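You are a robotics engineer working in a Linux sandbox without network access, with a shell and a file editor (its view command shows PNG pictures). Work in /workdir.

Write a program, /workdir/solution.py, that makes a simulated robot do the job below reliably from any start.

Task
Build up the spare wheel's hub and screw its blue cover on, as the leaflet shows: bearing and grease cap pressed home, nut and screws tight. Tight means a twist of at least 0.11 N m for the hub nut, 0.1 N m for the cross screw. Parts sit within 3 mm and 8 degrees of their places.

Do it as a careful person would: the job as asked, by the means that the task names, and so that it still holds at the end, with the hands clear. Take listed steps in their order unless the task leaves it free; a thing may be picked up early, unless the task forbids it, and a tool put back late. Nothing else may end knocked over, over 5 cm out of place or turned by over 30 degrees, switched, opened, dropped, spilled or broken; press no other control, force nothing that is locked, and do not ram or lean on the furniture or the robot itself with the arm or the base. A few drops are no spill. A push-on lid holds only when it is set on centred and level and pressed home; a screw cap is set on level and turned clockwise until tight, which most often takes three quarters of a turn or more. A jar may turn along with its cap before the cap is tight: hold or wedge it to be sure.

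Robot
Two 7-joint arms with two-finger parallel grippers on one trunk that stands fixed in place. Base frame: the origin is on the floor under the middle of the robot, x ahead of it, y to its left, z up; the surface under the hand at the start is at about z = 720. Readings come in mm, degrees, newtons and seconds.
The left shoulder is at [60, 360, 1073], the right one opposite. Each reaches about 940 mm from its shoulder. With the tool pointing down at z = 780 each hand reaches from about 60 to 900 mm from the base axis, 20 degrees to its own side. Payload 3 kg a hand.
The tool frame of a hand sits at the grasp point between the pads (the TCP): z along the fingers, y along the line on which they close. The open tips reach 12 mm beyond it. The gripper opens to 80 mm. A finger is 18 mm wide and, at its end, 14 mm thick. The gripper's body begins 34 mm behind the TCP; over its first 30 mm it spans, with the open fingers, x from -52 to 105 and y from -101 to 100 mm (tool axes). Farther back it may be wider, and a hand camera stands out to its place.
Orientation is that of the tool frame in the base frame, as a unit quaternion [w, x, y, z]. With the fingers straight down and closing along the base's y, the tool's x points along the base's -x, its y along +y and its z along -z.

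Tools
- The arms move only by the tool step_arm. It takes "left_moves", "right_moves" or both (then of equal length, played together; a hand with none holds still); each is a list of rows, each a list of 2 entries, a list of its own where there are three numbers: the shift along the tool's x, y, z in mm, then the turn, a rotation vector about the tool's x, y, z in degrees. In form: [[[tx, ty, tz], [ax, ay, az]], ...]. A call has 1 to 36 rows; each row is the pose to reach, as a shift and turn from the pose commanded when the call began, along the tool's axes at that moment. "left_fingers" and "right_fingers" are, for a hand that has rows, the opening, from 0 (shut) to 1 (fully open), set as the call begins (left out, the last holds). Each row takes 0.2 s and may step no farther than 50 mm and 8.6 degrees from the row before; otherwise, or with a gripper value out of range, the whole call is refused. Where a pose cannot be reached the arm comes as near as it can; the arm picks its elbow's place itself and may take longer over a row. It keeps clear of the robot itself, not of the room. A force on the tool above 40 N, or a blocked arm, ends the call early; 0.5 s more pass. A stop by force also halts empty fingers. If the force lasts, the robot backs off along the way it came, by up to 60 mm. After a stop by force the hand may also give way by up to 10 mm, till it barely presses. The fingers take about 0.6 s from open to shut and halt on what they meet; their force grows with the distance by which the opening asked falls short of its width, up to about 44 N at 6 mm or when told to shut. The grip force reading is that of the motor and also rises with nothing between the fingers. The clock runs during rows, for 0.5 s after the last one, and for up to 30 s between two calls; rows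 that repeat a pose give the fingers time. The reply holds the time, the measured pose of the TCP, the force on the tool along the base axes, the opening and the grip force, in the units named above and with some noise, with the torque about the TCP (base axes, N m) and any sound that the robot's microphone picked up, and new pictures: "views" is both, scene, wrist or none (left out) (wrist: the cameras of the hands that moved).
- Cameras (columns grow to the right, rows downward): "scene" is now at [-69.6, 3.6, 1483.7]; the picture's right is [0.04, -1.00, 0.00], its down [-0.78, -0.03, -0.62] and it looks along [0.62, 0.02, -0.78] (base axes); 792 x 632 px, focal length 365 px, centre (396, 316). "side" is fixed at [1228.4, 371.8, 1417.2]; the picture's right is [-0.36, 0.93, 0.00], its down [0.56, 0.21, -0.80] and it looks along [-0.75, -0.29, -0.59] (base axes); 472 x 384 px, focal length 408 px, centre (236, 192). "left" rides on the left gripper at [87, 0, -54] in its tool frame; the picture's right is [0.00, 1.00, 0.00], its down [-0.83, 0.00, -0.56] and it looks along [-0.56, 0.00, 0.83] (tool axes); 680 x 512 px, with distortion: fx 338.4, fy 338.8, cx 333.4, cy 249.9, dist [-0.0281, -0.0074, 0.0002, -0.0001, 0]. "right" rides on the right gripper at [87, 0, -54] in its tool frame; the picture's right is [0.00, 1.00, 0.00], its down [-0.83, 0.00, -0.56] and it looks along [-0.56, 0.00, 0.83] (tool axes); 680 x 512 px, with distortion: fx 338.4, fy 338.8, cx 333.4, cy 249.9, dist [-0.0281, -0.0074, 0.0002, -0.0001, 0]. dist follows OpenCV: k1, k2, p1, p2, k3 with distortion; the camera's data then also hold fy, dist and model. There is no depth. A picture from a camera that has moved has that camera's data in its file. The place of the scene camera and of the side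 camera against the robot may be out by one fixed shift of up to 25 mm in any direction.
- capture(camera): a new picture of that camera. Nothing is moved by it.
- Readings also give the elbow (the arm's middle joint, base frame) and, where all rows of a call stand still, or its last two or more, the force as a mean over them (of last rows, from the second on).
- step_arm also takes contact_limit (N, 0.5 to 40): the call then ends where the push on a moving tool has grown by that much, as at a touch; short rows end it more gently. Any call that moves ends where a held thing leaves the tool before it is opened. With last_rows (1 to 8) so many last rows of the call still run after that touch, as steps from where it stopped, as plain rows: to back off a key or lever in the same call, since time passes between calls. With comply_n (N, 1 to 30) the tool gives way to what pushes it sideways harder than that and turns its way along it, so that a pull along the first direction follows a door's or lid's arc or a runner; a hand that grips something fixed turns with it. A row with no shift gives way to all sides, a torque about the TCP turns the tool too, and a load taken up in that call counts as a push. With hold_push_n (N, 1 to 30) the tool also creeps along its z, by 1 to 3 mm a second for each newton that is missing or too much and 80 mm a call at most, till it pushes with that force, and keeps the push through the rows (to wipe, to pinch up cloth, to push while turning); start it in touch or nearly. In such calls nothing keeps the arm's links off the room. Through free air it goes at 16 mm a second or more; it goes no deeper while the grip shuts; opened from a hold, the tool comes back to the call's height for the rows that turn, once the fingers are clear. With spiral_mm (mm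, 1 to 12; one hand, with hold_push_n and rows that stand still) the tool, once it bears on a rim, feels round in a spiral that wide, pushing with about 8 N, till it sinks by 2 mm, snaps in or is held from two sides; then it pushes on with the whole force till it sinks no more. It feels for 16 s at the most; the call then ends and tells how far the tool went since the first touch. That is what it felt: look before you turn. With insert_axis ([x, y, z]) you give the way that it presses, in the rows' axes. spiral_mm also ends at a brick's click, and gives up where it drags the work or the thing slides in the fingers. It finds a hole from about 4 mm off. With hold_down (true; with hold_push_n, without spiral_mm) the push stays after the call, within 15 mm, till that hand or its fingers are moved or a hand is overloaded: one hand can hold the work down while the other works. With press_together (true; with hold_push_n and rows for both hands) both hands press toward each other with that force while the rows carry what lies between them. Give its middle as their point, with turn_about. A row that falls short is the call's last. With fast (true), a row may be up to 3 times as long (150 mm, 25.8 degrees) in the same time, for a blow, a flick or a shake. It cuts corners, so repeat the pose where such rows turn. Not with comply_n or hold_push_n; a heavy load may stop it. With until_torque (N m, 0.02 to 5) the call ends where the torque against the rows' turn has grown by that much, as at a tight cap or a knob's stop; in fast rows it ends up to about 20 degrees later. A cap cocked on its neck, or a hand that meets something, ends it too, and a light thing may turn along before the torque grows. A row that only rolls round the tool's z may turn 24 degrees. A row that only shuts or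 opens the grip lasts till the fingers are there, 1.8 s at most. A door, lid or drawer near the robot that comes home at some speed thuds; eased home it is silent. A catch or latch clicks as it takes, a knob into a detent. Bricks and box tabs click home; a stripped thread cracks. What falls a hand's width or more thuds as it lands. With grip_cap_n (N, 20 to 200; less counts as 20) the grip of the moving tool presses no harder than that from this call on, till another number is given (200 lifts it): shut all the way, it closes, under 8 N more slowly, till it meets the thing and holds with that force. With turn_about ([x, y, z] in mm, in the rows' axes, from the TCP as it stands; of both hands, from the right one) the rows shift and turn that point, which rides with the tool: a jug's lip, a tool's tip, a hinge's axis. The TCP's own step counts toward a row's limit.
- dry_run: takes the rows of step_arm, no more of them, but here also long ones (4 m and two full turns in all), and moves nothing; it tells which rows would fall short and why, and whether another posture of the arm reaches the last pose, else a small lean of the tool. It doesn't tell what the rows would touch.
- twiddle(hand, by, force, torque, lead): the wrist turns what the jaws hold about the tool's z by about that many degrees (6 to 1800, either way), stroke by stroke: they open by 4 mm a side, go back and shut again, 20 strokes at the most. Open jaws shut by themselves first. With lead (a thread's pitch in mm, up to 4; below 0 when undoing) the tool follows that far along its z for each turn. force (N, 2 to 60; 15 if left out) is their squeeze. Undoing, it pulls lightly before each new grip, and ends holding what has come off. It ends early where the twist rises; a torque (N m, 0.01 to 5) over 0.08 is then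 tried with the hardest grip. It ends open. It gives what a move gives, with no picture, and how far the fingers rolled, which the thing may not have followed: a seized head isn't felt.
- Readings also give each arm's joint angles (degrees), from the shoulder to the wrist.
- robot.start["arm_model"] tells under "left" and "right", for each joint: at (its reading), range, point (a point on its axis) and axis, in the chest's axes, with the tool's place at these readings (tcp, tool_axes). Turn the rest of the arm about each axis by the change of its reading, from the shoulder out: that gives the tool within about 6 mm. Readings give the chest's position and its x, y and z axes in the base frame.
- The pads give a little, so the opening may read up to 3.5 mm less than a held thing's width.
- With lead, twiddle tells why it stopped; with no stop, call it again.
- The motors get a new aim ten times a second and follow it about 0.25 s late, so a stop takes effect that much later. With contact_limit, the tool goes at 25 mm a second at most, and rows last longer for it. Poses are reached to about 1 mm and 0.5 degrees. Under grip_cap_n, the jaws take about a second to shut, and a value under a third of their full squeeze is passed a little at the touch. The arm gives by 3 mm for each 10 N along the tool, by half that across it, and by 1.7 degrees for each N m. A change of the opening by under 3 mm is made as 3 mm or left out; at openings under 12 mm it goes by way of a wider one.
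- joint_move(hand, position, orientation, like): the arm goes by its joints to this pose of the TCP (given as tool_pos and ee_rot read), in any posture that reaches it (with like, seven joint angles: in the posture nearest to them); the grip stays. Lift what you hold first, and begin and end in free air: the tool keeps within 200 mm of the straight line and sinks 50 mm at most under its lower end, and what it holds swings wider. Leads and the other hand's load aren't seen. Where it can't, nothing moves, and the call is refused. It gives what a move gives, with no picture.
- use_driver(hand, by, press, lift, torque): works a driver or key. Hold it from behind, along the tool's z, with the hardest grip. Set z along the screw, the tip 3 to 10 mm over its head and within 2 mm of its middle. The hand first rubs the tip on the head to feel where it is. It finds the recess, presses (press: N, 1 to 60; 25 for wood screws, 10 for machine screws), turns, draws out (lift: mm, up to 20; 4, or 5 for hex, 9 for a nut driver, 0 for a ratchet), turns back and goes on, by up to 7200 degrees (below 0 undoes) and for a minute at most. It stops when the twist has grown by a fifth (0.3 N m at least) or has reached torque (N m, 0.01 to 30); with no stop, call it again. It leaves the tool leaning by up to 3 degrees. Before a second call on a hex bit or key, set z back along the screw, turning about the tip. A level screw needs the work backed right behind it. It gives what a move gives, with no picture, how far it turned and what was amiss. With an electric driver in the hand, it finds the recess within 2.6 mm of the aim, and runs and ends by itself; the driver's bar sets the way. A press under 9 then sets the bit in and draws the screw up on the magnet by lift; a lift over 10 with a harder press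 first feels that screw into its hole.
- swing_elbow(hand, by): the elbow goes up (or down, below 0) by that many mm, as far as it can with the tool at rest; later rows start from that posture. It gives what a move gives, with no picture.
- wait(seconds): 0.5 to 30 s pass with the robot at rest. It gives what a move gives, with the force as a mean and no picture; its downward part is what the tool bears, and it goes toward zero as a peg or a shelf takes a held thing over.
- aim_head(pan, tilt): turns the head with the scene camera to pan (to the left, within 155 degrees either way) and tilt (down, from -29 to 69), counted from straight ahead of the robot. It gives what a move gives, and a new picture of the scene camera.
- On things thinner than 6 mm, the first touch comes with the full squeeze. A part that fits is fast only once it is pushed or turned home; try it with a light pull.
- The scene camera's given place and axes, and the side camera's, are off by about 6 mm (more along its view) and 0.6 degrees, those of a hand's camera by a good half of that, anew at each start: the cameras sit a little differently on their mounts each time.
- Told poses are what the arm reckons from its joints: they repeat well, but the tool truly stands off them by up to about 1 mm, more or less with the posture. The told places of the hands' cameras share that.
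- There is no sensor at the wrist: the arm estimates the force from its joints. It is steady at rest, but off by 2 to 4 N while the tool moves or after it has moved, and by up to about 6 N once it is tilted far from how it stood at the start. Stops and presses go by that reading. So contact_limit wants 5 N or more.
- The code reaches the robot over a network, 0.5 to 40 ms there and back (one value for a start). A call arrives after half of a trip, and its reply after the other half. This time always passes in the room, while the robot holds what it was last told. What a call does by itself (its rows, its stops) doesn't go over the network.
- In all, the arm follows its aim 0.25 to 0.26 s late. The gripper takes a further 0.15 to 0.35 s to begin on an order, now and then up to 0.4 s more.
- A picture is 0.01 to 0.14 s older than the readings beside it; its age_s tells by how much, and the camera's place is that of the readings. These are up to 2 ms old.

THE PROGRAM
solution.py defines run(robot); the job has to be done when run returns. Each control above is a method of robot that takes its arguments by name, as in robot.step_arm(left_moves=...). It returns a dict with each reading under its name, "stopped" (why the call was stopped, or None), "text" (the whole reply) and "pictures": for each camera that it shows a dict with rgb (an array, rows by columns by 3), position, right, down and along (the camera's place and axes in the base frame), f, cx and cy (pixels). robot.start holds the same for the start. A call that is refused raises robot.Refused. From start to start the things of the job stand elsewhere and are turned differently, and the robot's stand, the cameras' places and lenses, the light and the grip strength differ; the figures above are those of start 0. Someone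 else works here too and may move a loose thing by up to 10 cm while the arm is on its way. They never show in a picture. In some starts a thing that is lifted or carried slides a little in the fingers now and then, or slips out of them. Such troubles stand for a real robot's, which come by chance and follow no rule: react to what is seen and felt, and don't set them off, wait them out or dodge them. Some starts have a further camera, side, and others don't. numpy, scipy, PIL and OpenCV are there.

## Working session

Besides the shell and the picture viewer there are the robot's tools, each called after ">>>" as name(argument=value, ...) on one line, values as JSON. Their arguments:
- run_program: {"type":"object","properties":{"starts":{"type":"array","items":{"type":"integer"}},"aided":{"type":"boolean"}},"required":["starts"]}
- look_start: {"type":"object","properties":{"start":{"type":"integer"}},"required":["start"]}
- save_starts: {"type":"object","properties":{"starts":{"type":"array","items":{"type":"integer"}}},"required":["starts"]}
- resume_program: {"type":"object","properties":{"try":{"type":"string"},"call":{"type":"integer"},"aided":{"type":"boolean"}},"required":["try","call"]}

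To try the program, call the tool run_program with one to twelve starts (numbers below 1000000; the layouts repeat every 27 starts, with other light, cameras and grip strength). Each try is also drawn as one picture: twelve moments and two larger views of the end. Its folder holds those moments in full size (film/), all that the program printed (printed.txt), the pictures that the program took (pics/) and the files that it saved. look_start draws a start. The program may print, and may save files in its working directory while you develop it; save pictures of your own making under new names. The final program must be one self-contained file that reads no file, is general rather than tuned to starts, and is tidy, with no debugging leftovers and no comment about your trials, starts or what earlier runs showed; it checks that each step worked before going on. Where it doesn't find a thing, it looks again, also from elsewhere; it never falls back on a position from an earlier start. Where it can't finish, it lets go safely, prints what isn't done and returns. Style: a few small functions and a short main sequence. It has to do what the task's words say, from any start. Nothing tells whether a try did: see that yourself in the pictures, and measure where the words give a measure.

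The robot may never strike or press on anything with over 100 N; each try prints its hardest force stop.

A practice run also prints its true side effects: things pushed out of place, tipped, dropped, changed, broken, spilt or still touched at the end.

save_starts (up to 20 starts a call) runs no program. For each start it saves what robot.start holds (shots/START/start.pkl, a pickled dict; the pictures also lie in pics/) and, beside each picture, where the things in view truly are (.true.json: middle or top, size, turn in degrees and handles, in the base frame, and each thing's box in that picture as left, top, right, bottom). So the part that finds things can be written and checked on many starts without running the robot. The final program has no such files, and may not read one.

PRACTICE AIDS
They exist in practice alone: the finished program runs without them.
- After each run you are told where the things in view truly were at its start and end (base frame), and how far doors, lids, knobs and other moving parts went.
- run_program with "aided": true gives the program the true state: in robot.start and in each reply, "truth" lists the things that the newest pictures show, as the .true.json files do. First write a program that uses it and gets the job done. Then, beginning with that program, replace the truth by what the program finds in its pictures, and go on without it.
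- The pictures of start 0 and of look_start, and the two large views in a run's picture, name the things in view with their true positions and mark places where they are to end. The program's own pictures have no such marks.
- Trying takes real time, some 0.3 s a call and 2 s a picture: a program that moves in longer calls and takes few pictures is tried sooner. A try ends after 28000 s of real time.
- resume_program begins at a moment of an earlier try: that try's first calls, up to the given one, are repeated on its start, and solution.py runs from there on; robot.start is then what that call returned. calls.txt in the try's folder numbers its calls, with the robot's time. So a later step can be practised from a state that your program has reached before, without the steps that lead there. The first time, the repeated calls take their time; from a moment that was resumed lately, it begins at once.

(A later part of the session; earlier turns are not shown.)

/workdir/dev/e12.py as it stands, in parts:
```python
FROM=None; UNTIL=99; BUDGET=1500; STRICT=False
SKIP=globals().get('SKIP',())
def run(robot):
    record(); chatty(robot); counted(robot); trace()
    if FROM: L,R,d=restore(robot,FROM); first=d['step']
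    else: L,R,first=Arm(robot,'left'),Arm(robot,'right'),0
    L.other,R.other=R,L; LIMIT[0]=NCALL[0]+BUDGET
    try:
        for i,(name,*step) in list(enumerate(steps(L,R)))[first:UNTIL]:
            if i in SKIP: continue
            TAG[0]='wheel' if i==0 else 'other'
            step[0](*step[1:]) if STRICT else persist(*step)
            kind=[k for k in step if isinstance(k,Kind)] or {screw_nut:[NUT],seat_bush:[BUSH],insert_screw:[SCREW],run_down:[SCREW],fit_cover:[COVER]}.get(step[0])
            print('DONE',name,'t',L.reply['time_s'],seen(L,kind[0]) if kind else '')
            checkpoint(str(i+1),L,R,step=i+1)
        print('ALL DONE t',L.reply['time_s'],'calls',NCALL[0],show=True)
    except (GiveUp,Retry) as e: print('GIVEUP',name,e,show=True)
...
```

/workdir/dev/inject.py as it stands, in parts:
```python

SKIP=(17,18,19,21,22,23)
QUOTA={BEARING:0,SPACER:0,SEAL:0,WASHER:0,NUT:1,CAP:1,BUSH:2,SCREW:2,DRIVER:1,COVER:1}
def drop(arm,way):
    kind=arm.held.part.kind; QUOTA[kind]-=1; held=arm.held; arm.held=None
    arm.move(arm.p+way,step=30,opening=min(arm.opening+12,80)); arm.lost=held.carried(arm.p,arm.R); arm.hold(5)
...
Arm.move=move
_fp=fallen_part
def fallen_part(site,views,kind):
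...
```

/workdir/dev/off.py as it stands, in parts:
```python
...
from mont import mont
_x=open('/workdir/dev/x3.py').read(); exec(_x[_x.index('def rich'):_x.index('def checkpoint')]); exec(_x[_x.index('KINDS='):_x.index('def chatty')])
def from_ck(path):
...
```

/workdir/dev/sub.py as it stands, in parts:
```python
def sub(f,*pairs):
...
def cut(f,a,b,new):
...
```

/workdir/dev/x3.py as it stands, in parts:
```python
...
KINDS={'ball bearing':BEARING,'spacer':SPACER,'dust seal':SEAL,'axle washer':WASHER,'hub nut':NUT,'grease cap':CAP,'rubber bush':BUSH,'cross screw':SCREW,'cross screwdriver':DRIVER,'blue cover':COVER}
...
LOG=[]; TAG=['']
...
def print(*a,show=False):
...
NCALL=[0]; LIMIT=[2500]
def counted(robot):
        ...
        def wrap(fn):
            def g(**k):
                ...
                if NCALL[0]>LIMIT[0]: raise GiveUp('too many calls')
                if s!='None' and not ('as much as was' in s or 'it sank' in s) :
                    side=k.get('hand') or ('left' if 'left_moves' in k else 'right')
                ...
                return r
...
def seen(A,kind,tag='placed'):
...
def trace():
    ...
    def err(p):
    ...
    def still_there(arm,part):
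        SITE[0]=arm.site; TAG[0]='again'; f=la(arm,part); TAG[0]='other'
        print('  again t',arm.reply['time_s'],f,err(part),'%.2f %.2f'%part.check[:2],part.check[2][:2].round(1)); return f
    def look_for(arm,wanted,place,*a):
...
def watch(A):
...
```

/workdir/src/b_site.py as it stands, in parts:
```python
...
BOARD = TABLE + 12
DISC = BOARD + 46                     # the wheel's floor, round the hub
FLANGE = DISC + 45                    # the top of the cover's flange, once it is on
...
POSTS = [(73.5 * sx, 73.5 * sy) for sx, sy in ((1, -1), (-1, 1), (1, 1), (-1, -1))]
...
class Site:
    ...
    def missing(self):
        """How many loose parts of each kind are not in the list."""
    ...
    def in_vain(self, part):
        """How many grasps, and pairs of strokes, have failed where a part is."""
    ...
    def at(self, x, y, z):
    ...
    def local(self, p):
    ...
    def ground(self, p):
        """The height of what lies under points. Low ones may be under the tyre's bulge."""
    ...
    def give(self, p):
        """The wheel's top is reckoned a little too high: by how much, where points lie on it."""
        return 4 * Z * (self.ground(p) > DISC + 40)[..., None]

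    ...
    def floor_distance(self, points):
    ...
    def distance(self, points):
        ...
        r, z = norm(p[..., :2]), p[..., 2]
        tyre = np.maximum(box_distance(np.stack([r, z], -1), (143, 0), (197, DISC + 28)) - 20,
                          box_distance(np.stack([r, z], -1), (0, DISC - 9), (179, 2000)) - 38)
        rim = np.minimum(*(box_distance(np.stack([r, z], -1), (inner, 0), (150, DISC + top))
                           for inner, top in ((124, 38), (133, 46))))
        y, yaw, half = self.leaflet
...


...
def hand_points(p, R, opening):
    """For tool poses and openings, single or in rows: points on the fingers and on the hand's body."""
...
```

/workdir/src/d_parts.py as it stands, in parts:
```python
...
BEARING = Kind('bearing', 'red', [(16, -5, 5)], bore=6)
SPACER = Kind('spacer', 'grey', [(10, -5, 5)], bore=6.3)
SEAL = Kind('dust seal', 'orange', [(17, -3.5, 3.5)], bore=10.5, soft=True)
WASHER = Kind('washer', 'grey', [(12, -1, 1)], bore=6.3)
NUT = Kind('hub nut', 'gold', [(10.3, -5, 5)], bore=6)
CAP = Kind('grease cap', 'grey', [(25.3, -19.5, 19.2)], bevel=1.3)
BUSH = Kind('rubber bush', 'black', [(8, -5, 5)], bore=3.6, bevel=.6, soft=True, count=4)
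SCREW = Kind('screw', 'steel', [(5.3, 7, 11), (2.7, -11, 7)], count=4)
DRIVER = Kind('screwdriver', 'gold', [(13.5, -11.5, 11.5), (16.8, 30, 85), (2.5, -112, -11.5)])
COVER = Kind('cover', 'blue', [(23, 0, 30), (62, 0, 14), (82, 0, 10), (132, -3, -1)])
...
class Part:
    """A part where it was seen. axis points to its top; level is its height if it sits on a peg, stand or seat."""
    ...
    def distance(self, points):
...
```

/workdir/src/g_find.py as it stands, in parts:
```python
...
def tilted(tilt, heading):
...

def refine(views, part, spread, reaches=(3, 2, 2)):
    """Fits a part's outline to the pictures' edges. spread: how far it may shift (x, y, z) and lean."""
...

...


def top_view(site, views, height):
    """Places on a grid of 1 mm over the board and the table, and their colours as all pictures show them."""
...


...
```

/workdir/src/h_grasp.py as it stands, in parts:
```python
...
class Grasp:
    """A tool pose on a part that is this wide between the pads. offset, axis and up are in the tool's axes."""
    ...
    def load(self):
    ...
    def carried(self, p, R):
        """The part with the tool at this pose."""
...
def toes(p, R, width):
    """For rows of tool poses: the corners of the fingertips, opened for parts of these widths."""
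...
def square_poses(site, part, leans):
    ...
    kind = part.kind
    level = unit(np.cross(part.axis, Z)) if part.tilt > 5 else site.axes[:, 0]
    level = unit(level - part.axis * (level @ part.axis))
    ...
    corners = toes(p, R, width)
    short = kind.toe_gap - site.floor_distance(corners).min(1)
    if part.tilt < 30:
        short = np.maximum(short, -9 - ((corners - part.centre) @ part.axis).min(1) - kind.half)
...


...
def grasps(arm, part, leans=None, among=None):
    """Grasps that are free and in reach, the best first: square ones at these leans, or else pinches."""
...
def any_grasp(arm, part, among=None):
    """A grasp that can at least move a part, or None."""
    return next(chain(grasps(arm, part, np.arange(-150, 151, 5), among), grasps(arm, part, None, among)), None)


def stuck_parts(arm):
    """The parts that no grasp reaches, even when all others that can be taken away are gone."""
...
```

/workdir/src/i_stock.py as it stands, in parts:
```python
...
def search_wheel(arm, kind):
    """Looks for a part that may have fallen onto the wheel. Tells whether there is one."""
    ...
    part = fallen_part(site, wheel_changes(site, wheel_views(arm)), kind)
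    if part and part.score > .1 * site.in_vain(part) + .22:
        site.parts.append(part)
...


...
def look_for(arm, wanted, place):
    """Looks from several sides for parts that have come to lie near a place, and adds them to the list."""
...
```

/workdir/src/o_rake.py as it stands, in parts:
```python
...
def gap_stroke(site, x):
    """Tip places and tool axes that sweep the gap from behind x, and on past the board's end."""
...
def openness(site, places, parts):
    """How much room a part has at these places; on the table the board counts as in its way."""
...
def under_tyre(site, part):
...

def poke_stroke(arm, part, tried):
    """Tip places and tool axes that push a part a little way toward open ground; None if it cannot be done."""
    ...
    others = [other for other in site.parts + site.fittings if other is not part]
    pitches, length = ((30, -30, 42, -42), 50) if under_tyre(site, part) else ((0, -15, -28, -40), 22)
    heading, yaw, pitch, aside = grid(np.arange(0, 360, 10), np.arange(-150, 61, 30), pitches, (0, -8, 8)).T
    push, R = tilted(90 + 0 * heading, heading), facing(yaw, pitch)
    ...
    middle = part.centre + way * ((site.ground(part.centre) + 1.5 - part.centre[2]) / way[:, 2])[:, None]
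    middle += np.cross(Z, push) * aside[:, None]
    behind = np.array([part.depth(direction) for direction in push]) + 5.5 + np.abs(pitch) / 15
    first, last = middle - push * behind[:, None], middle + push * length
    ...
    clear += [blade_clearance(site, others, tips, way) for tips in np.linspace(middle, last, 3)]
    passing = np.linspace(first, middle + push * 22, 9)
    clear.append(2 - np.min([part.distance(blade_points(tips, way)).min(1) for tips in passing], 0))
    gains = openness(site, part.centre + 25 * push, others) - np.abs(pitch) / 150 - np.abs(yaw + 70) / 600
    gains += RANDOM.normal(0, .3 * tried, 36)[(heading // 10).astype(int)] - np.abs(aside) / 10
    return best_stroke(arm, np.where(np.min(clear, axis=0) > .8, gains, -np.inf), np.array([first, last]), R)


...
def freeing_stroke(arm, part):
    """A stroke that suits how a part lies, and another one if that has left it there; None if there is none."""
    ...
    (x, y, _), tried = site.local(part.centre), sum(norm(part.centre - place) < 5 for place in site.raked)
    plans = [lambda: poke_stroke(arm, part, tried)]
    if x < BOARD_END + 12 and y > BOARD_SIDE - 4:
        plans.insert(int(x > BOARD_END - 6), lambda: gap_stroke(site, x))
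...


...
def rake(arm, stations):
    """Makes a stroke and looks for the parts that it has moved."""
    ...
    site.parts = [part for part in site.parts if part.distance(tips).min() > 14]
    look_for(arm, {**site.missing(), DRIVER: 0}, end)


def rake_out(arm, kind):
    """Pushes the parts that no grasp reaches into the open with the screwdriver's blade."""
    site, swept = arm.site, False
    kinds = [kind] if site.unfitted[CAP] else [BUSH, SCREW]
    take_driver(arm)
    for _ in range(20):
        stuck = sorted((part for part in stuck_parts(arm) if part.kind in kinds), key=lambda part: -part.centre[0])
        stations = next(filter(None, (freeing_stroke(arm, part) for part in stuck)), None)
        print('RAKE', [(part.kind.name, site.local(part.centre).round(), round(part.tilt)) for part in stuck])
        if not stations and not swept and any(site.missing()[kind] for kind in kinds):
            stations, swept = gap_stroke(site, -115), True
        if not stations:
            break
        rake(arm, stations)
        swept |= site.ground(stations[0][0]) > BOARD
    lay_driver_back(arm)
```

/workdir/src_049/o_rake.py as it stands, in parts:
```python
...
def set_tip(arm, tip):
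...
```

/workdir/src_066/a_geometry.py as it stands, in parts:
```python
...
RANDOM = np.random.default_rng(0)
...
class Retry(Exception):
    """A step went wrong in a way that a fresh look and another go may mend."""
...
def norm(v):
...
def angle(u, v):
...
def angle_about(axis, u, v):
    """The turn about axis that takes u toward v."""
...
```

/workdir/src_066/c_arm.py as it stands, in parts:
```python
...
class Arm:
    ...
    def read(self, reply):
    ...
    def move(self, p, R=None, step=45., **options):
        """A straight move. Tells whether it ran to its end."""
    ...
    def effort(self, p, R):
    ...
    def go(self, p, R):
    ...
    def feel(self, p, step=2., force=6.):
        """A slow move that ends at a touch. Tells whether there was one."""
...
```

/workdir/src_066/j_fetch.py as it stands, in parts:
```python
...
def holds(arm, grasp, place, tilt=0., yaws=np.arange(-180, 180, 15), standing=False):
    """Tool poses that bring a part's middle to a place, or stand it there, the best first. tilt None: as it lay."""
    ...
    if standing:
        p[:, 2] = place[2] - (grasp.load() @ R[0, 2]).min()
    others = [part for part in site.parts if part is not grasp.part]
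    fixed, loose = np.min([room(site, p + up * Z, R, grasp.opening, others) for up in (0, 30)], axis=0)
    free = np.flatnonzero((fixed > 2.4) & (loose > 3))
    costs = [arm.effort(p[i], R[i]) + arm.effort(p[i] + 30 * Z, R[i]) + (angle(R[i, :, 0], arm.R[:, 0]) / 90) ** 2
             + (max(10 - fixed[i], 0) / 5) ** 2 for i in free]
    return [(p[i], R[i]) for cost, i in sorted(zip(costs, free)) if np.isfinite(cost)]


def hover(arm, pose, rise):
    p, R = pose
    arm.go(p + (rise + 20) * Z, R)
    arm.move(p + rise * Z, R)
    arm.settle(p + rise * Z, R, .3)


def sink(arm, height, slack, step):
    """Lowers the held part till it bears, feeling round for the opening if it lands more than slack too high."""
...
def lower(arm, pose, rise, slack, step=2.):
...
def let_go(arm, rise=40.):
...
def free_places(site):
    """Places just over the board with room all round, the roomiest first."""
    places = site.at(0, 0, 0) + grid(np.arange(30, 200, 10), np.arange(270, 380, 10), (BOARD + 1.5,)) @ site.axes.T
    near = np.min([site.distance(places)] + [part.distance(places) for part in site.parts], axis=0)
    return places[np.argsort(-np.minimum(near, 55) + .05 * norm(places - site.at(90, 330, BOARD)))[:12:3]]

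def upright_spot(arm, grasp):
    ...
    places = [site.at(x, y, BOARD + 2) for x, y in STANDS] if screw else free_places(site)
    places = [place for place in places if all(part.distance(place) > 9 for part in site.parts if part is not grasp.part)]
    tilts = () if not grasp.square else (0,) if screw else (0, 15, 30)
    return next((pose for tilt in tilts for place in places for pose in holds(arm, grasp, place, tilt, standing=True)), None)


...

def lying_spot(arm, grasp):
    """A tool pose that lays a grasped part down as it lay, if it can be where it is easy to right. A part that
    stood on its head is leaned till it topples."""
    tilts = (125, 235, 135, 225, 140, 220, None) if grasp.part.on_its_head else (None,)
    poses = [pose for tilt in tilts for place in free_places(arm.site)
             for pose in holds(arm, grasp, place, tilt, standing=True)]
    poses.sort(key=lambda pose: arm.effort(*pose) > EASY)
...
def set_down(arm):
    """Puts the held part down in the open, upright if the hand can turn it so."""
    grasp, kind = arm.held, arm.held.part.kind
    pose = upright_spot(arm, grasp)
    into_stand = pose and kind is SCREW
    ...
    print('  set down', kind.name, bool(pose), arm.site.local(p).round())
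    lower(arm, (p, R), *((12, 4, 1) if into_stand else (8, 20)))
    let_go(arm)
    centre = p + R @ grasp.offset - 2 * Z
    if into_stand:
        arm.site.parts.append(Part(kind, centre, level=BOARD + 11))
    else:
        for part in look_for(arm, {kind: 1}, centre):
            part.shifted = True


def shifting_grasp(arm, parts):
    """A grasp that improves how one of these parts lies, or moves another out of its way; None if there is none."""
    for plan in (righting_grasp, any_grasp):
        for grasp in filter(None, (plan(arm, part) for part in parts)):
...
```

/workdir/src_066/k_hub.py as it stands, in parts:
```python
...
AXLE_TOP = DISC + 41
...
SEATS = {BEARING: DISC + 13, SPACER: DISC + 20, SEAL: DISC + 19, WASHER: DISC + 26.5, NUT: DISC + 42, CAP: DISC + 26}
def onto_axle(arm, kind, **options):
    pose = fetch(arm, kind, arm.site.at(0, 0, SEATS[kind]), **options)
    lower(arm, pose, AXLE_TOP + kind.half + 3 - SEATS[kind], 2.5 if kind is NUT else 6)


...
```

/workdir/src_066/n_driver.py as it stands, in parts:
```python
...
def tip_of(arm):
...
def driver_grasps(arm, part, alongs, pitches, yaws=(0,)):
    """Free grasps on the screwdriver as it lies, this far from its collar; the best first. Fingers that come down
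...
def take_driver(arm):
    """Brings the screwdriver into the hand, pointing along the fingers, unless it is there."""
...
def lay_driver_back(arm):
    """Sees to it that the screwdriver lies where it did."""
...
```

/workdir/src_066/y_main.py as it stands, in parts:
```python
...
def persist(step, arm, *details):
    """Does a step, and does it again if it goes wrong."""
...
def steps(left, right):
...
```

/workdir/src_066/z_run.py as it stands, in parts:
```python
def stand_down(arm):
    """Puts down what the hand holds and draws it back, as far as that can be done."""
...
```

```bash
cd /workdir; export OMP_NUM_THREADS=1 OPENBLAS_NUM_THREADS=1; cat > /tmp/e.py <<'E'
exec(open('/workdir/dev/sub.py').read())
sub('i_stock.py',"site.in_vain(part) + .22","site.in_vain(part) + .28")
sub('h_grasp.py',"if part.tilt > 5 else","if 5 < part.tilt < 175 else",
"""    return next(chain(grasps(arm, part, np.arange(-150, 151, 5), among), grasps(arm, part, None, among)), None)
""","""    ways = [None] if part.kind is SCREW and part.on_its_head else [np.arange(-175, 181, 5), None]
    return next((grasp for leans in ways for grasp in grasps(arm, part, leans, among)), None)
""")
sub('j_fetch.py',"""    arm.go(p + (rise + 20) * Z, R)
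    arm.move(p + rise * Z, R)
    arm.settle""","""    arm.go(p + max(rise + 20, 45) * Z, R)
    if not arm.move(p + rise * Z, R, step=5, contact_limit=12):
        raise Retry('something was in the way')
    arm.settle""","""    near = np.min([site.distance(places)] + [part.distance(places) for part in site.parts], axis=0)
""","""    near = [site.distance(places), *(part.distance(places) for part in site.parts)]
    near = np.min(near + [norm(places - place) - 30 for place in site.blocked[-3:]], axis=0)
""","""    places = [place for place in places if all(part.distance(place) > 9 for part in site.parts if part is not grasp.part)]
    tilts = () if not grasp.square else (0,) if screw else (0, 15, 30)
    return next((pose for tilt in tilts for place in places for pose in holds(arm, grasp, place, tilt, standing=True)), None)
""","""    others = [part for part in site.parts if part is not grasp.part]
    places = [place for place in places if all(part.distance(place) > 9 for part in others)]
    places.sort(key=lambda place: sum(norm((place - blocked)[:2]) < 15 for blocked in site.blocked))
    for tilt, place in product(() if not grasp.square else (0,) if screw else (0, 15, 30), places):
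        for pose in holds(arm, grasp, place, tilt, standing=True):
            return pose
""","""def lying_spot(arm, grasp):""","""def toppling_grasp(arm, part):
    \"\"\"A grasp by which the cap, if it stands on its head, can be laid on its side; else None.\"\"\"
    if part.kind is CAP and part.on_its_head:
        for grasp in islice(grasps(arm, part, np.r_[135:151:5, -150:-134:5]), 0, 40, 2):
            if holds(arm, grasp, free_places(arm.site)[0], 100, standing=True):
                return grasp


def lying_spot(arm, grasp):""","""    tilts = (125, 235, 135, 225, 140, 220, None) if grasp.part.on_its_head else (None,)
    poses = [pose for tilt in tilts for place in free_places(arm.site)
""","""    tilts = () if not grasp.part.on_its_head else (100,) if grasp.part.kind is CAP else (125, 235, 135, 225, 140, 220)
    poses = [pose for tilt in (*tilts, None) for place in free_places(arm.site)
""","""    grasp, kind = arm.held, arm.held.part.kind
    pose = upright""","""    site, grasp, kind = arm.site, arm.held, arm.held.part.kind
    pose = upright""","""    lower(arm, (p, R), *((12, 4, 1) if into_stand else (8, 20)))
    let_go(arm)
    centre = p + R @ grasp.offset - 2 * Z
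    if into_stand:
        arm.site.parts.append(""","""    centre = p + R @ grasp.offset - 2 * Z
    site.blocked.append(np.r_[centre[:2], BOARD])
    lower(arm, (p, R), *((12, 4, 1) if into_stand else (8, 20)))
    site.blocked.pop()
    let_go(arm)
    if kind is CAP:
        site.cap_top = R @ grasp.axis
    if into_stand:
        site.parts.append(""","for plan in (righting_grasp, any_grasp):","for plan in (righting_grasp, toppling_grasp, any_grasp):")
sub('k_hub.py',"""    lower(arm, pose, AXLE_TOP + kind.half + 3 - SEATS[kind], 2.5 if kind is NUT else 6)
""","""    hover(arm, pose, AXLE_TOP + kind.half + 3 - SEATS[kind])
    top = arm.p
    if kind is CAP and arm.feel(top - 12 * Z) and arm.p[2] > top[2] - 7:
        cap = arm.held.carried(arm.p, arm.R)
        arm.held = Grasp(Part(CAP, cap.centre, -cap.axis), arm.p, arm.R, arm.held.width)
        raise Retry('the grease cap is upside down')
    sink(arm, pose[0][2], 2.5 if kind is NUT else 6, 2)
""")
sub('o_rake.py',"""    middle += np.cross(Z, push) * aside[:, None]
""","""    middle += np.cross(Z, push) * aside[:, None] * (2 if part.kind is CAP else 1)
""","""    look_for(arm, {**site.missing(), DRIVER: 0}, end)
""","""    if site.ground(end) <= BOARD:
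        look_for(arm, {**site.missing(), DRIVER: 0}, end)
""")
cut('o_rake.py','def rake_out',None,'''def rake_out(arm, kind):
    """Pushes the parts that no grasp reaches into the open with the screwdriver's blade. Those that it cannot get at
    are struck off the list, to be looked for anew."""
    site, swept, fallen = arm.site, False, []
    kinds = [kind] if site.unfitted[CAP] else [BUSH, SCREW]
    take_driver(arm)
    for _ in range(20):
        stuck = sorted((part for part in stuck_parts(arm) if part.kind in kinds), key=lambda part: -part.centre[0])
        stations = next(filter(None, (freeing_stroke(arm, part) for part in stuck)), None)
        print('RAKE', [(part.kind.name, site.local(part.centre).round(), round(part.tilt)) for part in stuck])
        fallen += [part for part in stuck if site.ground(part.centre) > BOARD and part not in fallen]
        if not (stations or swept or fallen) and any(site.missing()[kind] for kind in kinds):
            stations, swept = gap_stroke(site, -115), True
        if not stations:
            site.parts = [part for part in site.parts if not (part in stuck and part.kind is kind)]
            site.raked += [part.centre for part in stuck]
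            break
        rake(arm, stations)
    lay_driver_back(arm)
    for part in fallen:
        if part not in site.parts:
            search_wheel(arm, part.kind)
''')
E
python /tmp/e.py; cat > dev/q43.py <<'E'
exec(open('/workdir/dev/off.py').read())
def st(*a): pass
L,R=from_ck('066_start39/ck_7.pkl'); S=L.site; S.parts=[p for p in S.parts if p.kind is DRIVER]
drv=S.parts[0]; g=next(driver_grasps(L,drv,(60,),(0,))); H=Grasp(drv,g.p,g.R,33.5); H.pivot=g.pivot
def test(part):
    S.parts=S.parts[:1]+[part]; t0=time.time(); L.held=None
    for plan in (righting_grasp,toppling_grasp,any_grasp):
        g=plan(L,part)
        if g: break
    out=g and (plan.__name__,g.square,'tipz %.1f'%(toes(g.p[None],g.R[None],np.array([g.width]))[0,:,2].min()),'w %.0f'%g.width,'lean %.0f'%angle(g.R[:,2],-Z))
    if g and plan is not righting_grasp:
        S.parts=S.parts[:1]; p,R=lying_spot(L,g); out+=('put tilt %.0f'%g.carried(p,R).tilt,'effort %.1f'%L.effort(p,R))
    if not g:
        L.held=H; set_tip(L,np.array([0,0,178.])); L.opening=33; s=freeing_stroke(L,part); out=s and [S.local(t).round().tolist() for t,R in s]
    print(part.kind.name,S.local(part.centre).round(),round(part.tilt),out,'%.1fs'%(time.time()-t0))
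for a in (20,100,200,300):
    for r in (92,98):
        pa=45+90*(a//90); d=np.degrees(np.arccos((r*r+104**2-38.5**2)/(2*r*104)))*(1 if a%200 else -1); u=tilted(90,pa+d)
        test(Part(CAP,S.at(0,0,804.3)+r*u,u))
test(Part(CAP,S.at(10,50,802.5),-Z)); test(Part(CAP,S.at(0,98,798.5),Z)); test(Part(CAP,S.at(80,330,757.3),X));  test(Part(CAP,S.at(80,330,751.5),-Z)); test(Part(SCREW,S.at(80,330,743),-Z))
for c,t in (((38,93,784),0),((-32,77,787),90),((-90,63,784),0),((-48,69,784),0),((-36,100,784),0),((0,115,784),0),((-55,95,787),90),((0,35,788),0),((0,129,814),0),((100,55,784),0)):
    test(Part(BUSH,S.at(*c),tilted(t,30)))
for k in (WASHER,BEARING,SEAL,SPACER,NUT):
    for c in ((0,50,783),(0,100,779),(40,95,779),(0,170,826)): test(Part(k,S.at(*c)+k.half*Z))
E
python dev/q43.py
```

```text
grease cap [ 37.  84. 804.] 90 [[63.0, 98.0, 780.0], [-25.0, 83.0, 780.0]] 2.4s
grease cap [ 39.  90. 804.] 90 [[54.0, 71.0, 780.0], [-19.0, 113.0, 780.0]] 2.4s
grease cap [-84.  37. 804.] 90 [[-98.0, 63.0, 780.0], [-83.0, -25.0, 780.0]] 2.2s
grease cap [-90.  39. 804.] 90 [[-71.0, 54.0, 780.0], [-113.0, -19.0, 780.0]] 2.2s
grease cap [-84. -37. 804.] 90 [[-98.0, -63.0, 780.0], [-83.0, 25.0, 780.0]] 2.4s
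grease cap [-90. -39. 804.] 90 [[-71.0, -54.0, 780.0], [-113.0, 20.0, 780.0]] 2.4s
grease cap [ 84. -37. 804.] 90 [[98.0, -63.0, 780.0], [83.0, 25.0, 780.0]] 2.4s
grease cap [ 90. -39. 804.] 90 [[71.0, -54.0, 780.0], [113.0, 19.0, 780.0]] 2.5s
grease cap [ 10.  50. 802.] 180 ('toppling_grasp', True, 'tipz 797.0', 'w 51', 'lean 30', 'put tilt 100', 'effort 0.0') 2.8s
grease cap [ -0.  98. 798.] 0 ('righting_grasp', True, 'tipz 795.8', 'w 51', 'lean 0') 1.5s
grease cap [ 80. 330. 757.] 90 ('righting_grasp', True, 'tipz 746.2', 'w 51', 'lean 40') 0.2s
grease cap [ 80. 330. 752.] 180 ('toppling_grasp', True, 'tipz 746.0', 'w 51', 'lean 30', 'put tilt 100', 'effort 0.0') 2.2s
screw [ 80. 330. 743.] 180 ('any_grasp', False, 'tipz 738.9', 'w 10', 'lean 10', 'put tilt 135', 'effort 0.0') 2.7s
rubber bush [ 38.  93. 784.] 0 [[53.0, 98.0, 780.0], [-11.0, 87.0, 780.0]] 4.2s
rubber bush [-32.  77. 787.] 90 ('any_grasp', True, 'tipz 784.3', 'w 16', 'lean 5', 'put tilt 90', 'effort 0.0') 1.6s
rubber bush [-90.  63. 784.] 0 None 3.3s
rubber bush [-48.  69. 784.] 0 ('righting_grasp', True, 'tipz 784.3', 'w 16', 'lean 0') 1.3s
rubber bush [-36. 100. 784.] 0 ('righting_grasp', True, 'tipz 781.7', 'w 16', 'lean 10') 0.9s
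rubber bush [ -0. 115. 784.] 0 [[-17.0, 119.0, 780.0], [47.0, 107.0, 780.0]] 3.5s
rubber bush [-55.  95. 787.] 90 [[-74.0, 93.0, 780.0], [-8.0, 93.0, 780.0]] 1.5s
rubber bush [ -0.  35. 788.] 0 ('righting_grasp', True, 'tipz 784.3', 'w 16', 'lean 0') 1.7s
rubber bush [  0. 129. 814.] 0 None 4.7s
rubber bush [100.  55. 784.] 0 [[95.0, 72.0, 780.0], [117.0, 10.0, 780.0]] 3.4s
washer [  0.  50. 784.] 0 ('righting_grasp', True, 'tipz 783.4', 'w 24', 'lean 0') 1.3s
washer [  0. 100. 780.] 0 [[-15.0, 113.0, 780.0], [38.0, 68.0, 780.0]] 3.4s
washer [ 40.  95. 780.] 0 [[59.0, 95.0, 780.0], [-10.0, 95.0, 780.0]] 3.6s
washer [ -0. 170. 827.] 0 ('righting_grasp', True, 'tipz 824.8', 'w 24', 'lean 0') 1.3s
bearing [  0.  50. 788.] 0 ('righting_grasp', True, 'tipz 784.3', 'w 32', 'lean 0') 1.5s
bearing [  0. 100. 784.] 0 ('righting_grasp', True, 'tipz 782.8', 'w 32', 'lean 0') 1.1s
bearing [ 40.  95. 784.] 0 [[65.0, 97.0, 780.0], [-9.0, 97.0, 780.0]] 3.8s
bearing [ -0. 170. 831.] 0 ('righting_grasp', True, 'tipz 826.1', 'w 32', 'lean 0') 1.4s
dust seal [  0.  50. 786.] 0 ('righting_grasp', True, 'tipz 784.3', 'w 34', 'lean 0') 1.6s
dust seal [  0. 100. 782.] 0 ('righting_grasp', True, 'tipz 781.0', 'w 34', 'lean 5') 0.9s
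dust seal [ 40.  95. 782.] 0 [[65.0, 92.0, 780.0], [-9.0, 105.0, 780.0]] 3.6s
dust seal [ -0. 170. 830.] 0 ('righting_grasp', True, 'tipz 825.1', 'w 34', 'lean 0') 1.4s
spacer [  0.  50. 788.] 0 ('righting_grasp', True, 'tipz 784.3', 'w 20', 'lean 0') 1.6s
spacer [  0. 100. 784.] 0 ('righting_grasp', True, 'tipz 782.8', 'w 20', 'lean 0') 1.1s
spacer [ 40.  95. 784.] 0 [[57.0, 100.0, 780.0], [-9.0, 89.0, 780.0]] 4.8s
spacer [ -0. 170. 831.] 0 ('righting_grasp', True, 'tipz 826.1', 'w 20', 'lean 0') 1.4s
hub nut [  0.  50. 788.] 0 ('righting_grasp', True, 'tipz 784.3', 'w 21', 'lean 0') 1.6s
hub nut [  0. 100. 784.] 0 ('righting_grasp', True, 'tipz 782.8', 'w 21', 'lean 0') 0.9s
hub nut [ 40.  95. 784.] 0 [[57.0, 91.0, 780.0], [-7.0, 114.0, 780.0]] 3.8s
hub nut [ -0. 170. 831.] 0 ('righting_grasp', True, 'tipz 826.1', 'w 21', 'lean 0') 1.4s
```

```bash
cd /workdir; export OMP_NUM_THREADS=1 OPENBLAS_NUM_THREADS=1; cat > /tmp/e.py <<'E'
exec(open('/workdir/dev/sub.py').read())
sub('b_site.py',"(197, DISC + 28)) - 20","(197, DISC + 24.7)) - 20","((124, 38), (133, 46))","((124, 38), (133, 44.7))",
"The wheel's top is reckoned a little too high: by how much, where points lie on it.","For points on top of the wheel: by how much its rounded shapes may lie lower than they are reckoned.")
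sub('o_rake.py',"def poke_stroke(arm, part, tried):","def poke_stroke(arm, part, tried, length):",
"""    pitches, length = ((30, -30, 42, -42), 50) if under_tyre(site, part) else ((0, -15, -28, -40), 22)
""","""    pitches = (30, -30, 42, -42) if under_tyre(site, part) else (0, -15, -28, -40)
""","middle + push * 22, 9)","middle + push * min(length, 22), 9)",
"""    gains = openness(site, part.centre + 25 * push, others) - np.abs(pitch) / 150 - np.abs(yaw + 70) / 600
    gains += RANDOM.normal(0, .3 * tried, 36)[(heading // 10).astype(int)] - np.abs(aside) / 10
""","""    gains = openness(site, part.centre + min(length + 10, 25) * push, others) - np.abs(yaw + 70) / 600
    gains += RANDOM.normal(0, .3 * tried, 36)[(heading // 10).astype(int)] - np.abs(aside) / 10 - np.abs(pitch) / 150
""","""    plans = [lambda: poke_stroke(arm, part, tried)]
""","""    length = 50 if under_tyre(site, part) else 22
    plans = [lambda: poke_stroke(arm, part, tried, length) or poke_stroke(arm, part, tried, 2)]
""")
E
python /tmp/e.py; python dev/q43.py | grep -E "cap|bush|washer" | cut -c1-130
```

```text
grease cap [ 37.  84. 804.] 90 [[63.0, 98.0, 780.0], [-25.0, 83.0, 780.0]] 2.4s
grease cap [ 39.  90. 804.] 90 [[54.0, 71.0, 780.0], [-19.0, 113.0, 780.0]] 2.3s
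grease cap [-84.  37. 804.] 90 [[-98.0, 63.0, 780.0], [-83.0, -25.0, 780.0]] 2.3s
grease cap [-90.  39. 804.] 90 [[-71.0, 54.0, 780.0], [-113.0, -19.0, 780.0]] 2.4s
grease cap [-84. -37. 804.] 90 [[-98.0, -63.0, 780.0], [-83.0, 25.0, 780.0]] 2.2s
grease cap [-90. -39. 804.] 90 [[-71.0, -54.0, 780.0], [-113.0, 20.0, 780.0]] 2.3s
grease cap [ 84. -37. 804.] 90 [[98.0, -63.0, 780.0], [83.0, 25.0, 780.0]] 2.3s
grease cap [ 90. -39. 804.] 90 [[71.0, -54.0, 780.0], [113.0, 19.0, 780.0]] 2.3s
grease cap [ 10.  50. 802.] 180 ('toppling_grasp', True, 'tipz 797.0', 'w 51', 'lean 30', 'put tilt 100', 'effort 0.0') 2.7s
grease cap [ -0.  98. 798.] 0 ('righting_grasp', True, 'tipz 795.8', 'w 51', 'lean 0') 1.5s
grease cap [ 80. 330. 757.] 90 ('righting_grasp', True, 'tipz 746.2', 'w 51', 'lean 40') 0.2s
grease cap [ 80. 330. 752.] 180 ('toppling_grasp', True, 'tipz 746.0', 'w 51', 'lean 30', 'put tilt 100', 'effort 0.0') 2.0s
rubber bush [ 38.  93. 784.] 0 [[53.0, 98.0, 780.0], [-11.0, 87.0, 780.0]] 4.3s
rubber bush [-32.  77. 787.] 90 ('any_grasp', True, 'tipz 784.3', 'w 16', 'lean 5', 'put tilt 90', 'effort 0.0') 1.6s
rubber bush [-90.  63. 784.] 0 [[-105.0, 57.0, 780.0], [-89.0, 66.0, 780.0]] 3.9s
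rubber bush [-48.  69. 784.] 0 ('righting_grasp', True, 'tipz 784.3', 'w 16', 'lean 0') 1.3s
rubber bush [-36. 100. 784.] 0 ('righting_grasp', True, 'tipz 780.8', 'w 16', 'lean 5') 0.9s
rubber bush [ -0. 115. 784.] 0 [[-17.0, 119.0, 780.0], [47.0, 107.0, 780.0]] 3.4s
rubber bush [-55.  95. 787.] 90 [[-74.0, 93.0, 780.0], [-8.0, 93.0, 780.0]] 1.4s
rubber bush [ -0.  35. 788.] 0 ('righting_grasp', True, 'tipz 784.3', 'w 16', 'lean 0') 1.5s
rubber bush [  0. 129. 814.] 0 None 5.0s
rubber bush [100.  55. 784.] 0 [[95.0, 72.0, 780.0], [117.0, 10.0, 780.0]] 3.2s
washer [  0.  50. 784.] 0 ('righting_grasp', True, 'tipz 783.4', 'w 24', 'lean 0') 1.2s
washer [  0. 100. 780.] 0 ('righting_grasp', True, 'tipz 779.5', 'w 24', 'lean 0') 0.9s
washer [ 40.  95. 780.] 0 [[59.0, 98.0, 780.0], [-9.0, 86.0, 780.0]] 3.4sTraceback (most recent call last):
  File "/workdir/dev/q43.py", line 24, in <module>
    for c in ((0,50,783),(0,100,779),(40,95,779),(0,170,826)): test(Part(k,S.at(*c)+k.half*Z))
                                                               ~~~~^^^^^^^^^^^^^^^^^^^^^^^^^^^
  File "/workdir/dev/q43.py", line 12, in test
    S.parts=S.parts[:1]; p,R=lying_spot(L,g); out+=('put tilt %.0f'%g.carried(p,R).tilt,'effort %.1f'%L.effort(p,R))
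                             ~~~~~~~~~~^^^^^
  File "/workdir/src/j_fetch.py", line 135, in lying_spot
    raise GiveUp(f'there is no room to put the {grasp.part.kind.name} down')
GiveUp: there is no room to put the washer down
```

```bash
cd /workdir; export OMP_NUM_THREADS=1 OPENBLAS_NUM_THREADS=1; cat > /tmp/e.py <<'E'
exec(open('/workdir/dev/sub.py').read())
sub('h_grasp.py',"""    short = kind.toe_gap - site.floor_distance(corners).min(1)
""","""    short = kind.toe_gap - np.minimum(site.floor_distance(corners), corners[..., 2] - site.ground(corners)).min(1)
""")
sub('j_fetch.py',"""        p[:, 2] = place[2] - (grasp.load() @ R[0, 2]).min()
""","""        fingers = hand_points(np.zeros(3), R[0], grasp.opening)[:, 2].min() if tilt is None else 0
        p[:, 2] = place[2] - min((grasp.load() @ R[0, 2]).min(), fingers)
""")
E
python /tmp/e.py; cat >> dev/q43.py <<'E'
S.fitted=[Part(COVER,S.at(0,0,FLANGE))]
for c,t,h in (((-35,138,826),84,10),((-75,132,827),99,30),((-75,132,827),85,120),((-25,78,833),51,100),((-42,85,829),80,0),((-75,48,830),87,0),((0,175,830),80,0),((0,128,827),80,90),((0,50,838),70,0),((0,75,833),80,0)):
    test(Part(SCREW,S.at(*c),tilted(t,h)))
E
python dev/q43.py | tail -30 | grep -v -E "bearing|spacer|seal" | cut -c1-130
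```

```text
washer [  0.  50. 784.] 0 ('righting_grasp', True, 'tipz 783.4', 'w 24', 'lean 0') 1.3s
washer [  0. 100. 780.] 0 ('righting_grasp', True, 'tipz 779.5', 'w 24', 'lean 0') 0.9s
washer [ 40.  95. 780.] 0 [[59.0, 98.0, 780.0], [-9.0, 86.0, 780.0]] 3.2s
washer [ -0. 170. 827.] 0 ('righting_grasp', True, 'tipz 825.8', 'w 24', 'lean 0') 1.1s
hub nut [  0.  50. 788.] 0 ('righting_grasp', True, 'tipz 784.3', 'w 21', 'lean 0') 1.4s
hub nut [  0. 100. 784.] 0 ('righting_grasp', True, 'tipz 780.1', 'w 21', 'lean 0') 1.1s
hub nut [ 40.  95. 784.] 0 [[30.0, 112.0, 780.0], [64.0, 54.0, 780.0]] 3.6s
hub nut [ -0. 170. 831.] 0 ('righting_grasp', True, 'tipz 826.7', 'w 21', 'lean 0') 1.2s
screw [-35. 138. 826.] 84 ('any_grasp', False, 'tipz 825.2', 'w 23', 'lean 5', 'put tilt 84', 'effort 0.0') 2.2s
screw [-75. 132. 827.] 99 ('any_grasp', False, 'tipz 825.2', 'w 23', 'lean 5', 'put tilt 99', 'effort 0.0') 2.0s
screw [-75. 132. 827.] 85 ('any_grasp', True, 'tipz 826.7', 'w 11', 'lean 0', 'put tilt 85', 'effort 0.0') 1.3s
screw [-25.  78. 833.] 51 ('righting_grasp', True, 'tipz 833.3', 'w 11', 'lean 6') 0.7s
screw [-42.  85. 829.] 80 ('any_grasp', False, 'tipz 825.2', 'w 23', 'lean 5', 'put tilt 80', 'effort 0.0') 2.5s
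screw [-75.  48. 830.] 87 ('any_grasp', False, 'tipz 825.2', 'w 18', 'lean 0', 'put tilt 87', 'effort 0.0') 2.0s
screw [  0. 175. 830.] 80 ('righting_grasp', True, 'tipz 826.7', 'w 11', 'lean 30') 0.1s
screw [ -0. 128. 827.] 80 ('righting_grasp', True, 'tipz 825.2', 'w 11', 'lean 30') 0.1s
screw [  0.  50. 838.] 70 ('righting_grasp', True, 'tipz 834.9', 'w 11', 'lean 22') 0.1s
screw [ -0.  75. 833.] 80 ('any_grasp', False, 'tipz 832.2', 'w 23', 'lean 0', 'put tilt 80', 'effort 0.0') 2.3s
```

```bash
cd /workdir; export OMP_NUM_THREADS=1 OPENBLAS_NUM_THREADS=1; cat > /tmp/e.py <<'E'
import re,glob
exec(open('/workdir/dev/sub.py').read())
for f in glob.glob('/workdir/src/*.py'):
    s=open(f).read()
    s=re.sub(r"(?m)^ *(st\(.*|watch\(arm\)|pose_of\(arm\)|part\.check = .*|op = arm\.opening|q=self\.q|print\('  .*|print\('RAKE.*)\n","",s)
    s=re.sub(r"(?m) +$","",s)
    open(f,'w').write(s)
cut('g_find.py','def refine','def top_view','')
sub('dev/x3.py',"""f,err(part),'%.2f %.2f'%part.check[:2],part.check[2][:2].round(1))""","f,err(part))",
"""                if s!='None' and not""","""                side=k.get('hand') or k.get('camera') or ('left' if 'left_moves' in k else 'right')
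                if side in ('left','right'):
                    import traceback
                    with open('calls.log','a') as f: builtins.print(NCALL[0],r['time_s'],side[0],r[side+'_tool_pos'],'F',r[side+'_force'],'Mz',r[side+'_moment'][2],'op',r[side+'_opening'],'q7',r[side+'_joint angles'][6],'>'.join(x.name for x in traceback.extract_stack()[-7:-1] if x.name not in ('rows','wrapped','run','persist')),s[:60]*(s!='None'),file=f)
                if s!='None' and not""")
open('/workdir/dev/x3.py','a').write('''
def after(name,note):
    fn=globals()[name]
    def g(*a,**k):
        r=fn(*a,**k); note(r,*a); return r
    g.__name__=name; globals()[name]=g
def before(name,note):
    fn=globals()[name]
    def g(*a,**k):
        note(*a); return fn(*a,**k)
    g.__name__=name; globals()[name]=g
def brief(S,p): return '%s%s|%d'%(p.kind.name.split()[-1],S.local(p.centre).round().astype(int).tolist(),p.tilt)
before('take',lambda A,g:print('  take',NCALL[0],brief(A.site,g.part),'sq %d pitch %d w %.1f'%(g.square,angle_about(g.R[:,1],g.R[:,2],-Z),g.width)))
after('upright_spot',lambda r,A,g: g is A.held and print('  set down',g.part.kind.name,bool(r)))
after('freeing_stroke',lambda r,A,p:print('RAKE',brief(A.site,p),r and [A.site.local(t).round().astype(int).tolist()[:2] for t,_ in (r[0],r[-1])]))
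after('stroke',lambda r,A,s:watch(A))
after('find_cover',lambda r,A:print('  cover',A.site.local(r[0]).round(1)))
after('see_tip',lambda r,A,v,reach:print('  tip',r,tip_of(A).round(1)))
before('draw_out',lambda A,idle:st(A,'driven'))
after('draw_out',lambda r,A,idle:print('  ',seen(A,SCREW)))
def _fallen(f,site,views,kind):
    T=[t for l in LOG[-3:] for t in l['truth'] or [] if KINDS.get(t['name']) is kind and t['centre'][2]>775]
    print('  fallen',f and (brief(site,f),round(float(f.score),2)),'truth',sorted({(*site.local(np.array(t['centre'])).round().astype(int).tolist(),t['tilt']) for t in T if min(norm(site.local(np.array(t['centre']))[:2]-POSTS))>4}))
after('fallen_part',_fallen)
''')
cut('dev/inject.py','_fp=fallen_part',None,'')
sub('dev/inject.py','SKIP=(17,18,19,21,22,23)','SKIP=(1,2,3,4,5,14,15,*range(16,24)); STEP_BUDGET=420','NUT:1,CAP:1,BUSH:2,SCREW:2,DRIVER:1,COVER:1','NUT:0,CAP:1,BUSH:2,SCREW:3,DRIVER:0,COVER:0',
"""    kind=arm.held.part.kind; QUOTA[kind]-=1;""","""    kind=arm.held.part.kind; QUOTA[kind]-=1;""")
sub('dev/e12.py',"""            step[0](*step[1:]) if STRICT else persist(*step)
""","""            if 'STEP_BUDGET' in globals():
                LIMIT[0]=min(NCALL[0]+STEP_BUDGET,BUDGET)
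                try: persist(*step)
                except GiveUp as e:
                    if NCALL[0]>=BUDGET: raise
                    print('GIVEUP',name,e,show=True); LIMIT[0]=NCALL[0]+100; stand_down(L); continue
            else: step[0](*step[1:]) if STRICT else persist(*step)
""","BUDGET=1500","BUDGET=1150")
E
python /tmp/e.py; git diff --no-index --stat src_066 src | tail -20; grep -n -E "print|seen\(|st\(arm" src/*.py | grep -v "in list"; awk 'length>120{print FILENAME":"FNR": "length}' src/*.py; python -m pyflakes --version 2>&1 | head -1; cat src/*.py > /tmp/all.py; python -m pyflakes /tmp/all.py 2>&1 | head; grep -n "steps\b" src/y_main.py | head -2; python - <<'E'
exec(open('/workdir/dev/off.py').read())
for i,s in enumerate(steps(None,None)): print(i,s[0],end='; ')
E
```

```text
src/y_main.py:44:            print(f'{trouble}: trying again')
src/z_run.py:18:        print('The hub is built up and the cover is screwed on.')
src/z_run.py:20:        print(f'Stopped because {reason}. Not done:', ', '.join(name for name, *_ in to_do))
src/e_view.py:107: 125
src/i_stock.py:115: 125
src/i_stock.py:132: 122
src/l_cover.py:45: 121
src/o_rake.py:48: 121
src/o_rake.py:90: 123
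src/y_main.py:8: 122
python3.13: No module named pyflakes
python3.13: No module named pyflakes
48:def steps(left, right):
0 measure the wheel; 1 press the bearing in; 2 put the spacer on; 3 put the dust seal on; 4 put the washer on; 5 tighten the hub nut; 6 press the grease cap on; 7 seat bush 1; 8 seat bush 2; 9 seat bush 3; 10 seat bush 4; 11 fit the cover; 12 put screw 1 in; 13 put screw 2 in; 14 put screw 3 in; 15 put screw 4 in; 16 run screw 1 down; 17 run screw 2 down; 18 run screw 3 down; 19 run screw 4 down; 20 tighten screw 1; 21 tighten screw 2; 22 tighten screw 3; 23 tighten screw 4; 24 lay the screwdriver back; 25 draw the hand back; bash: git: command not found
```

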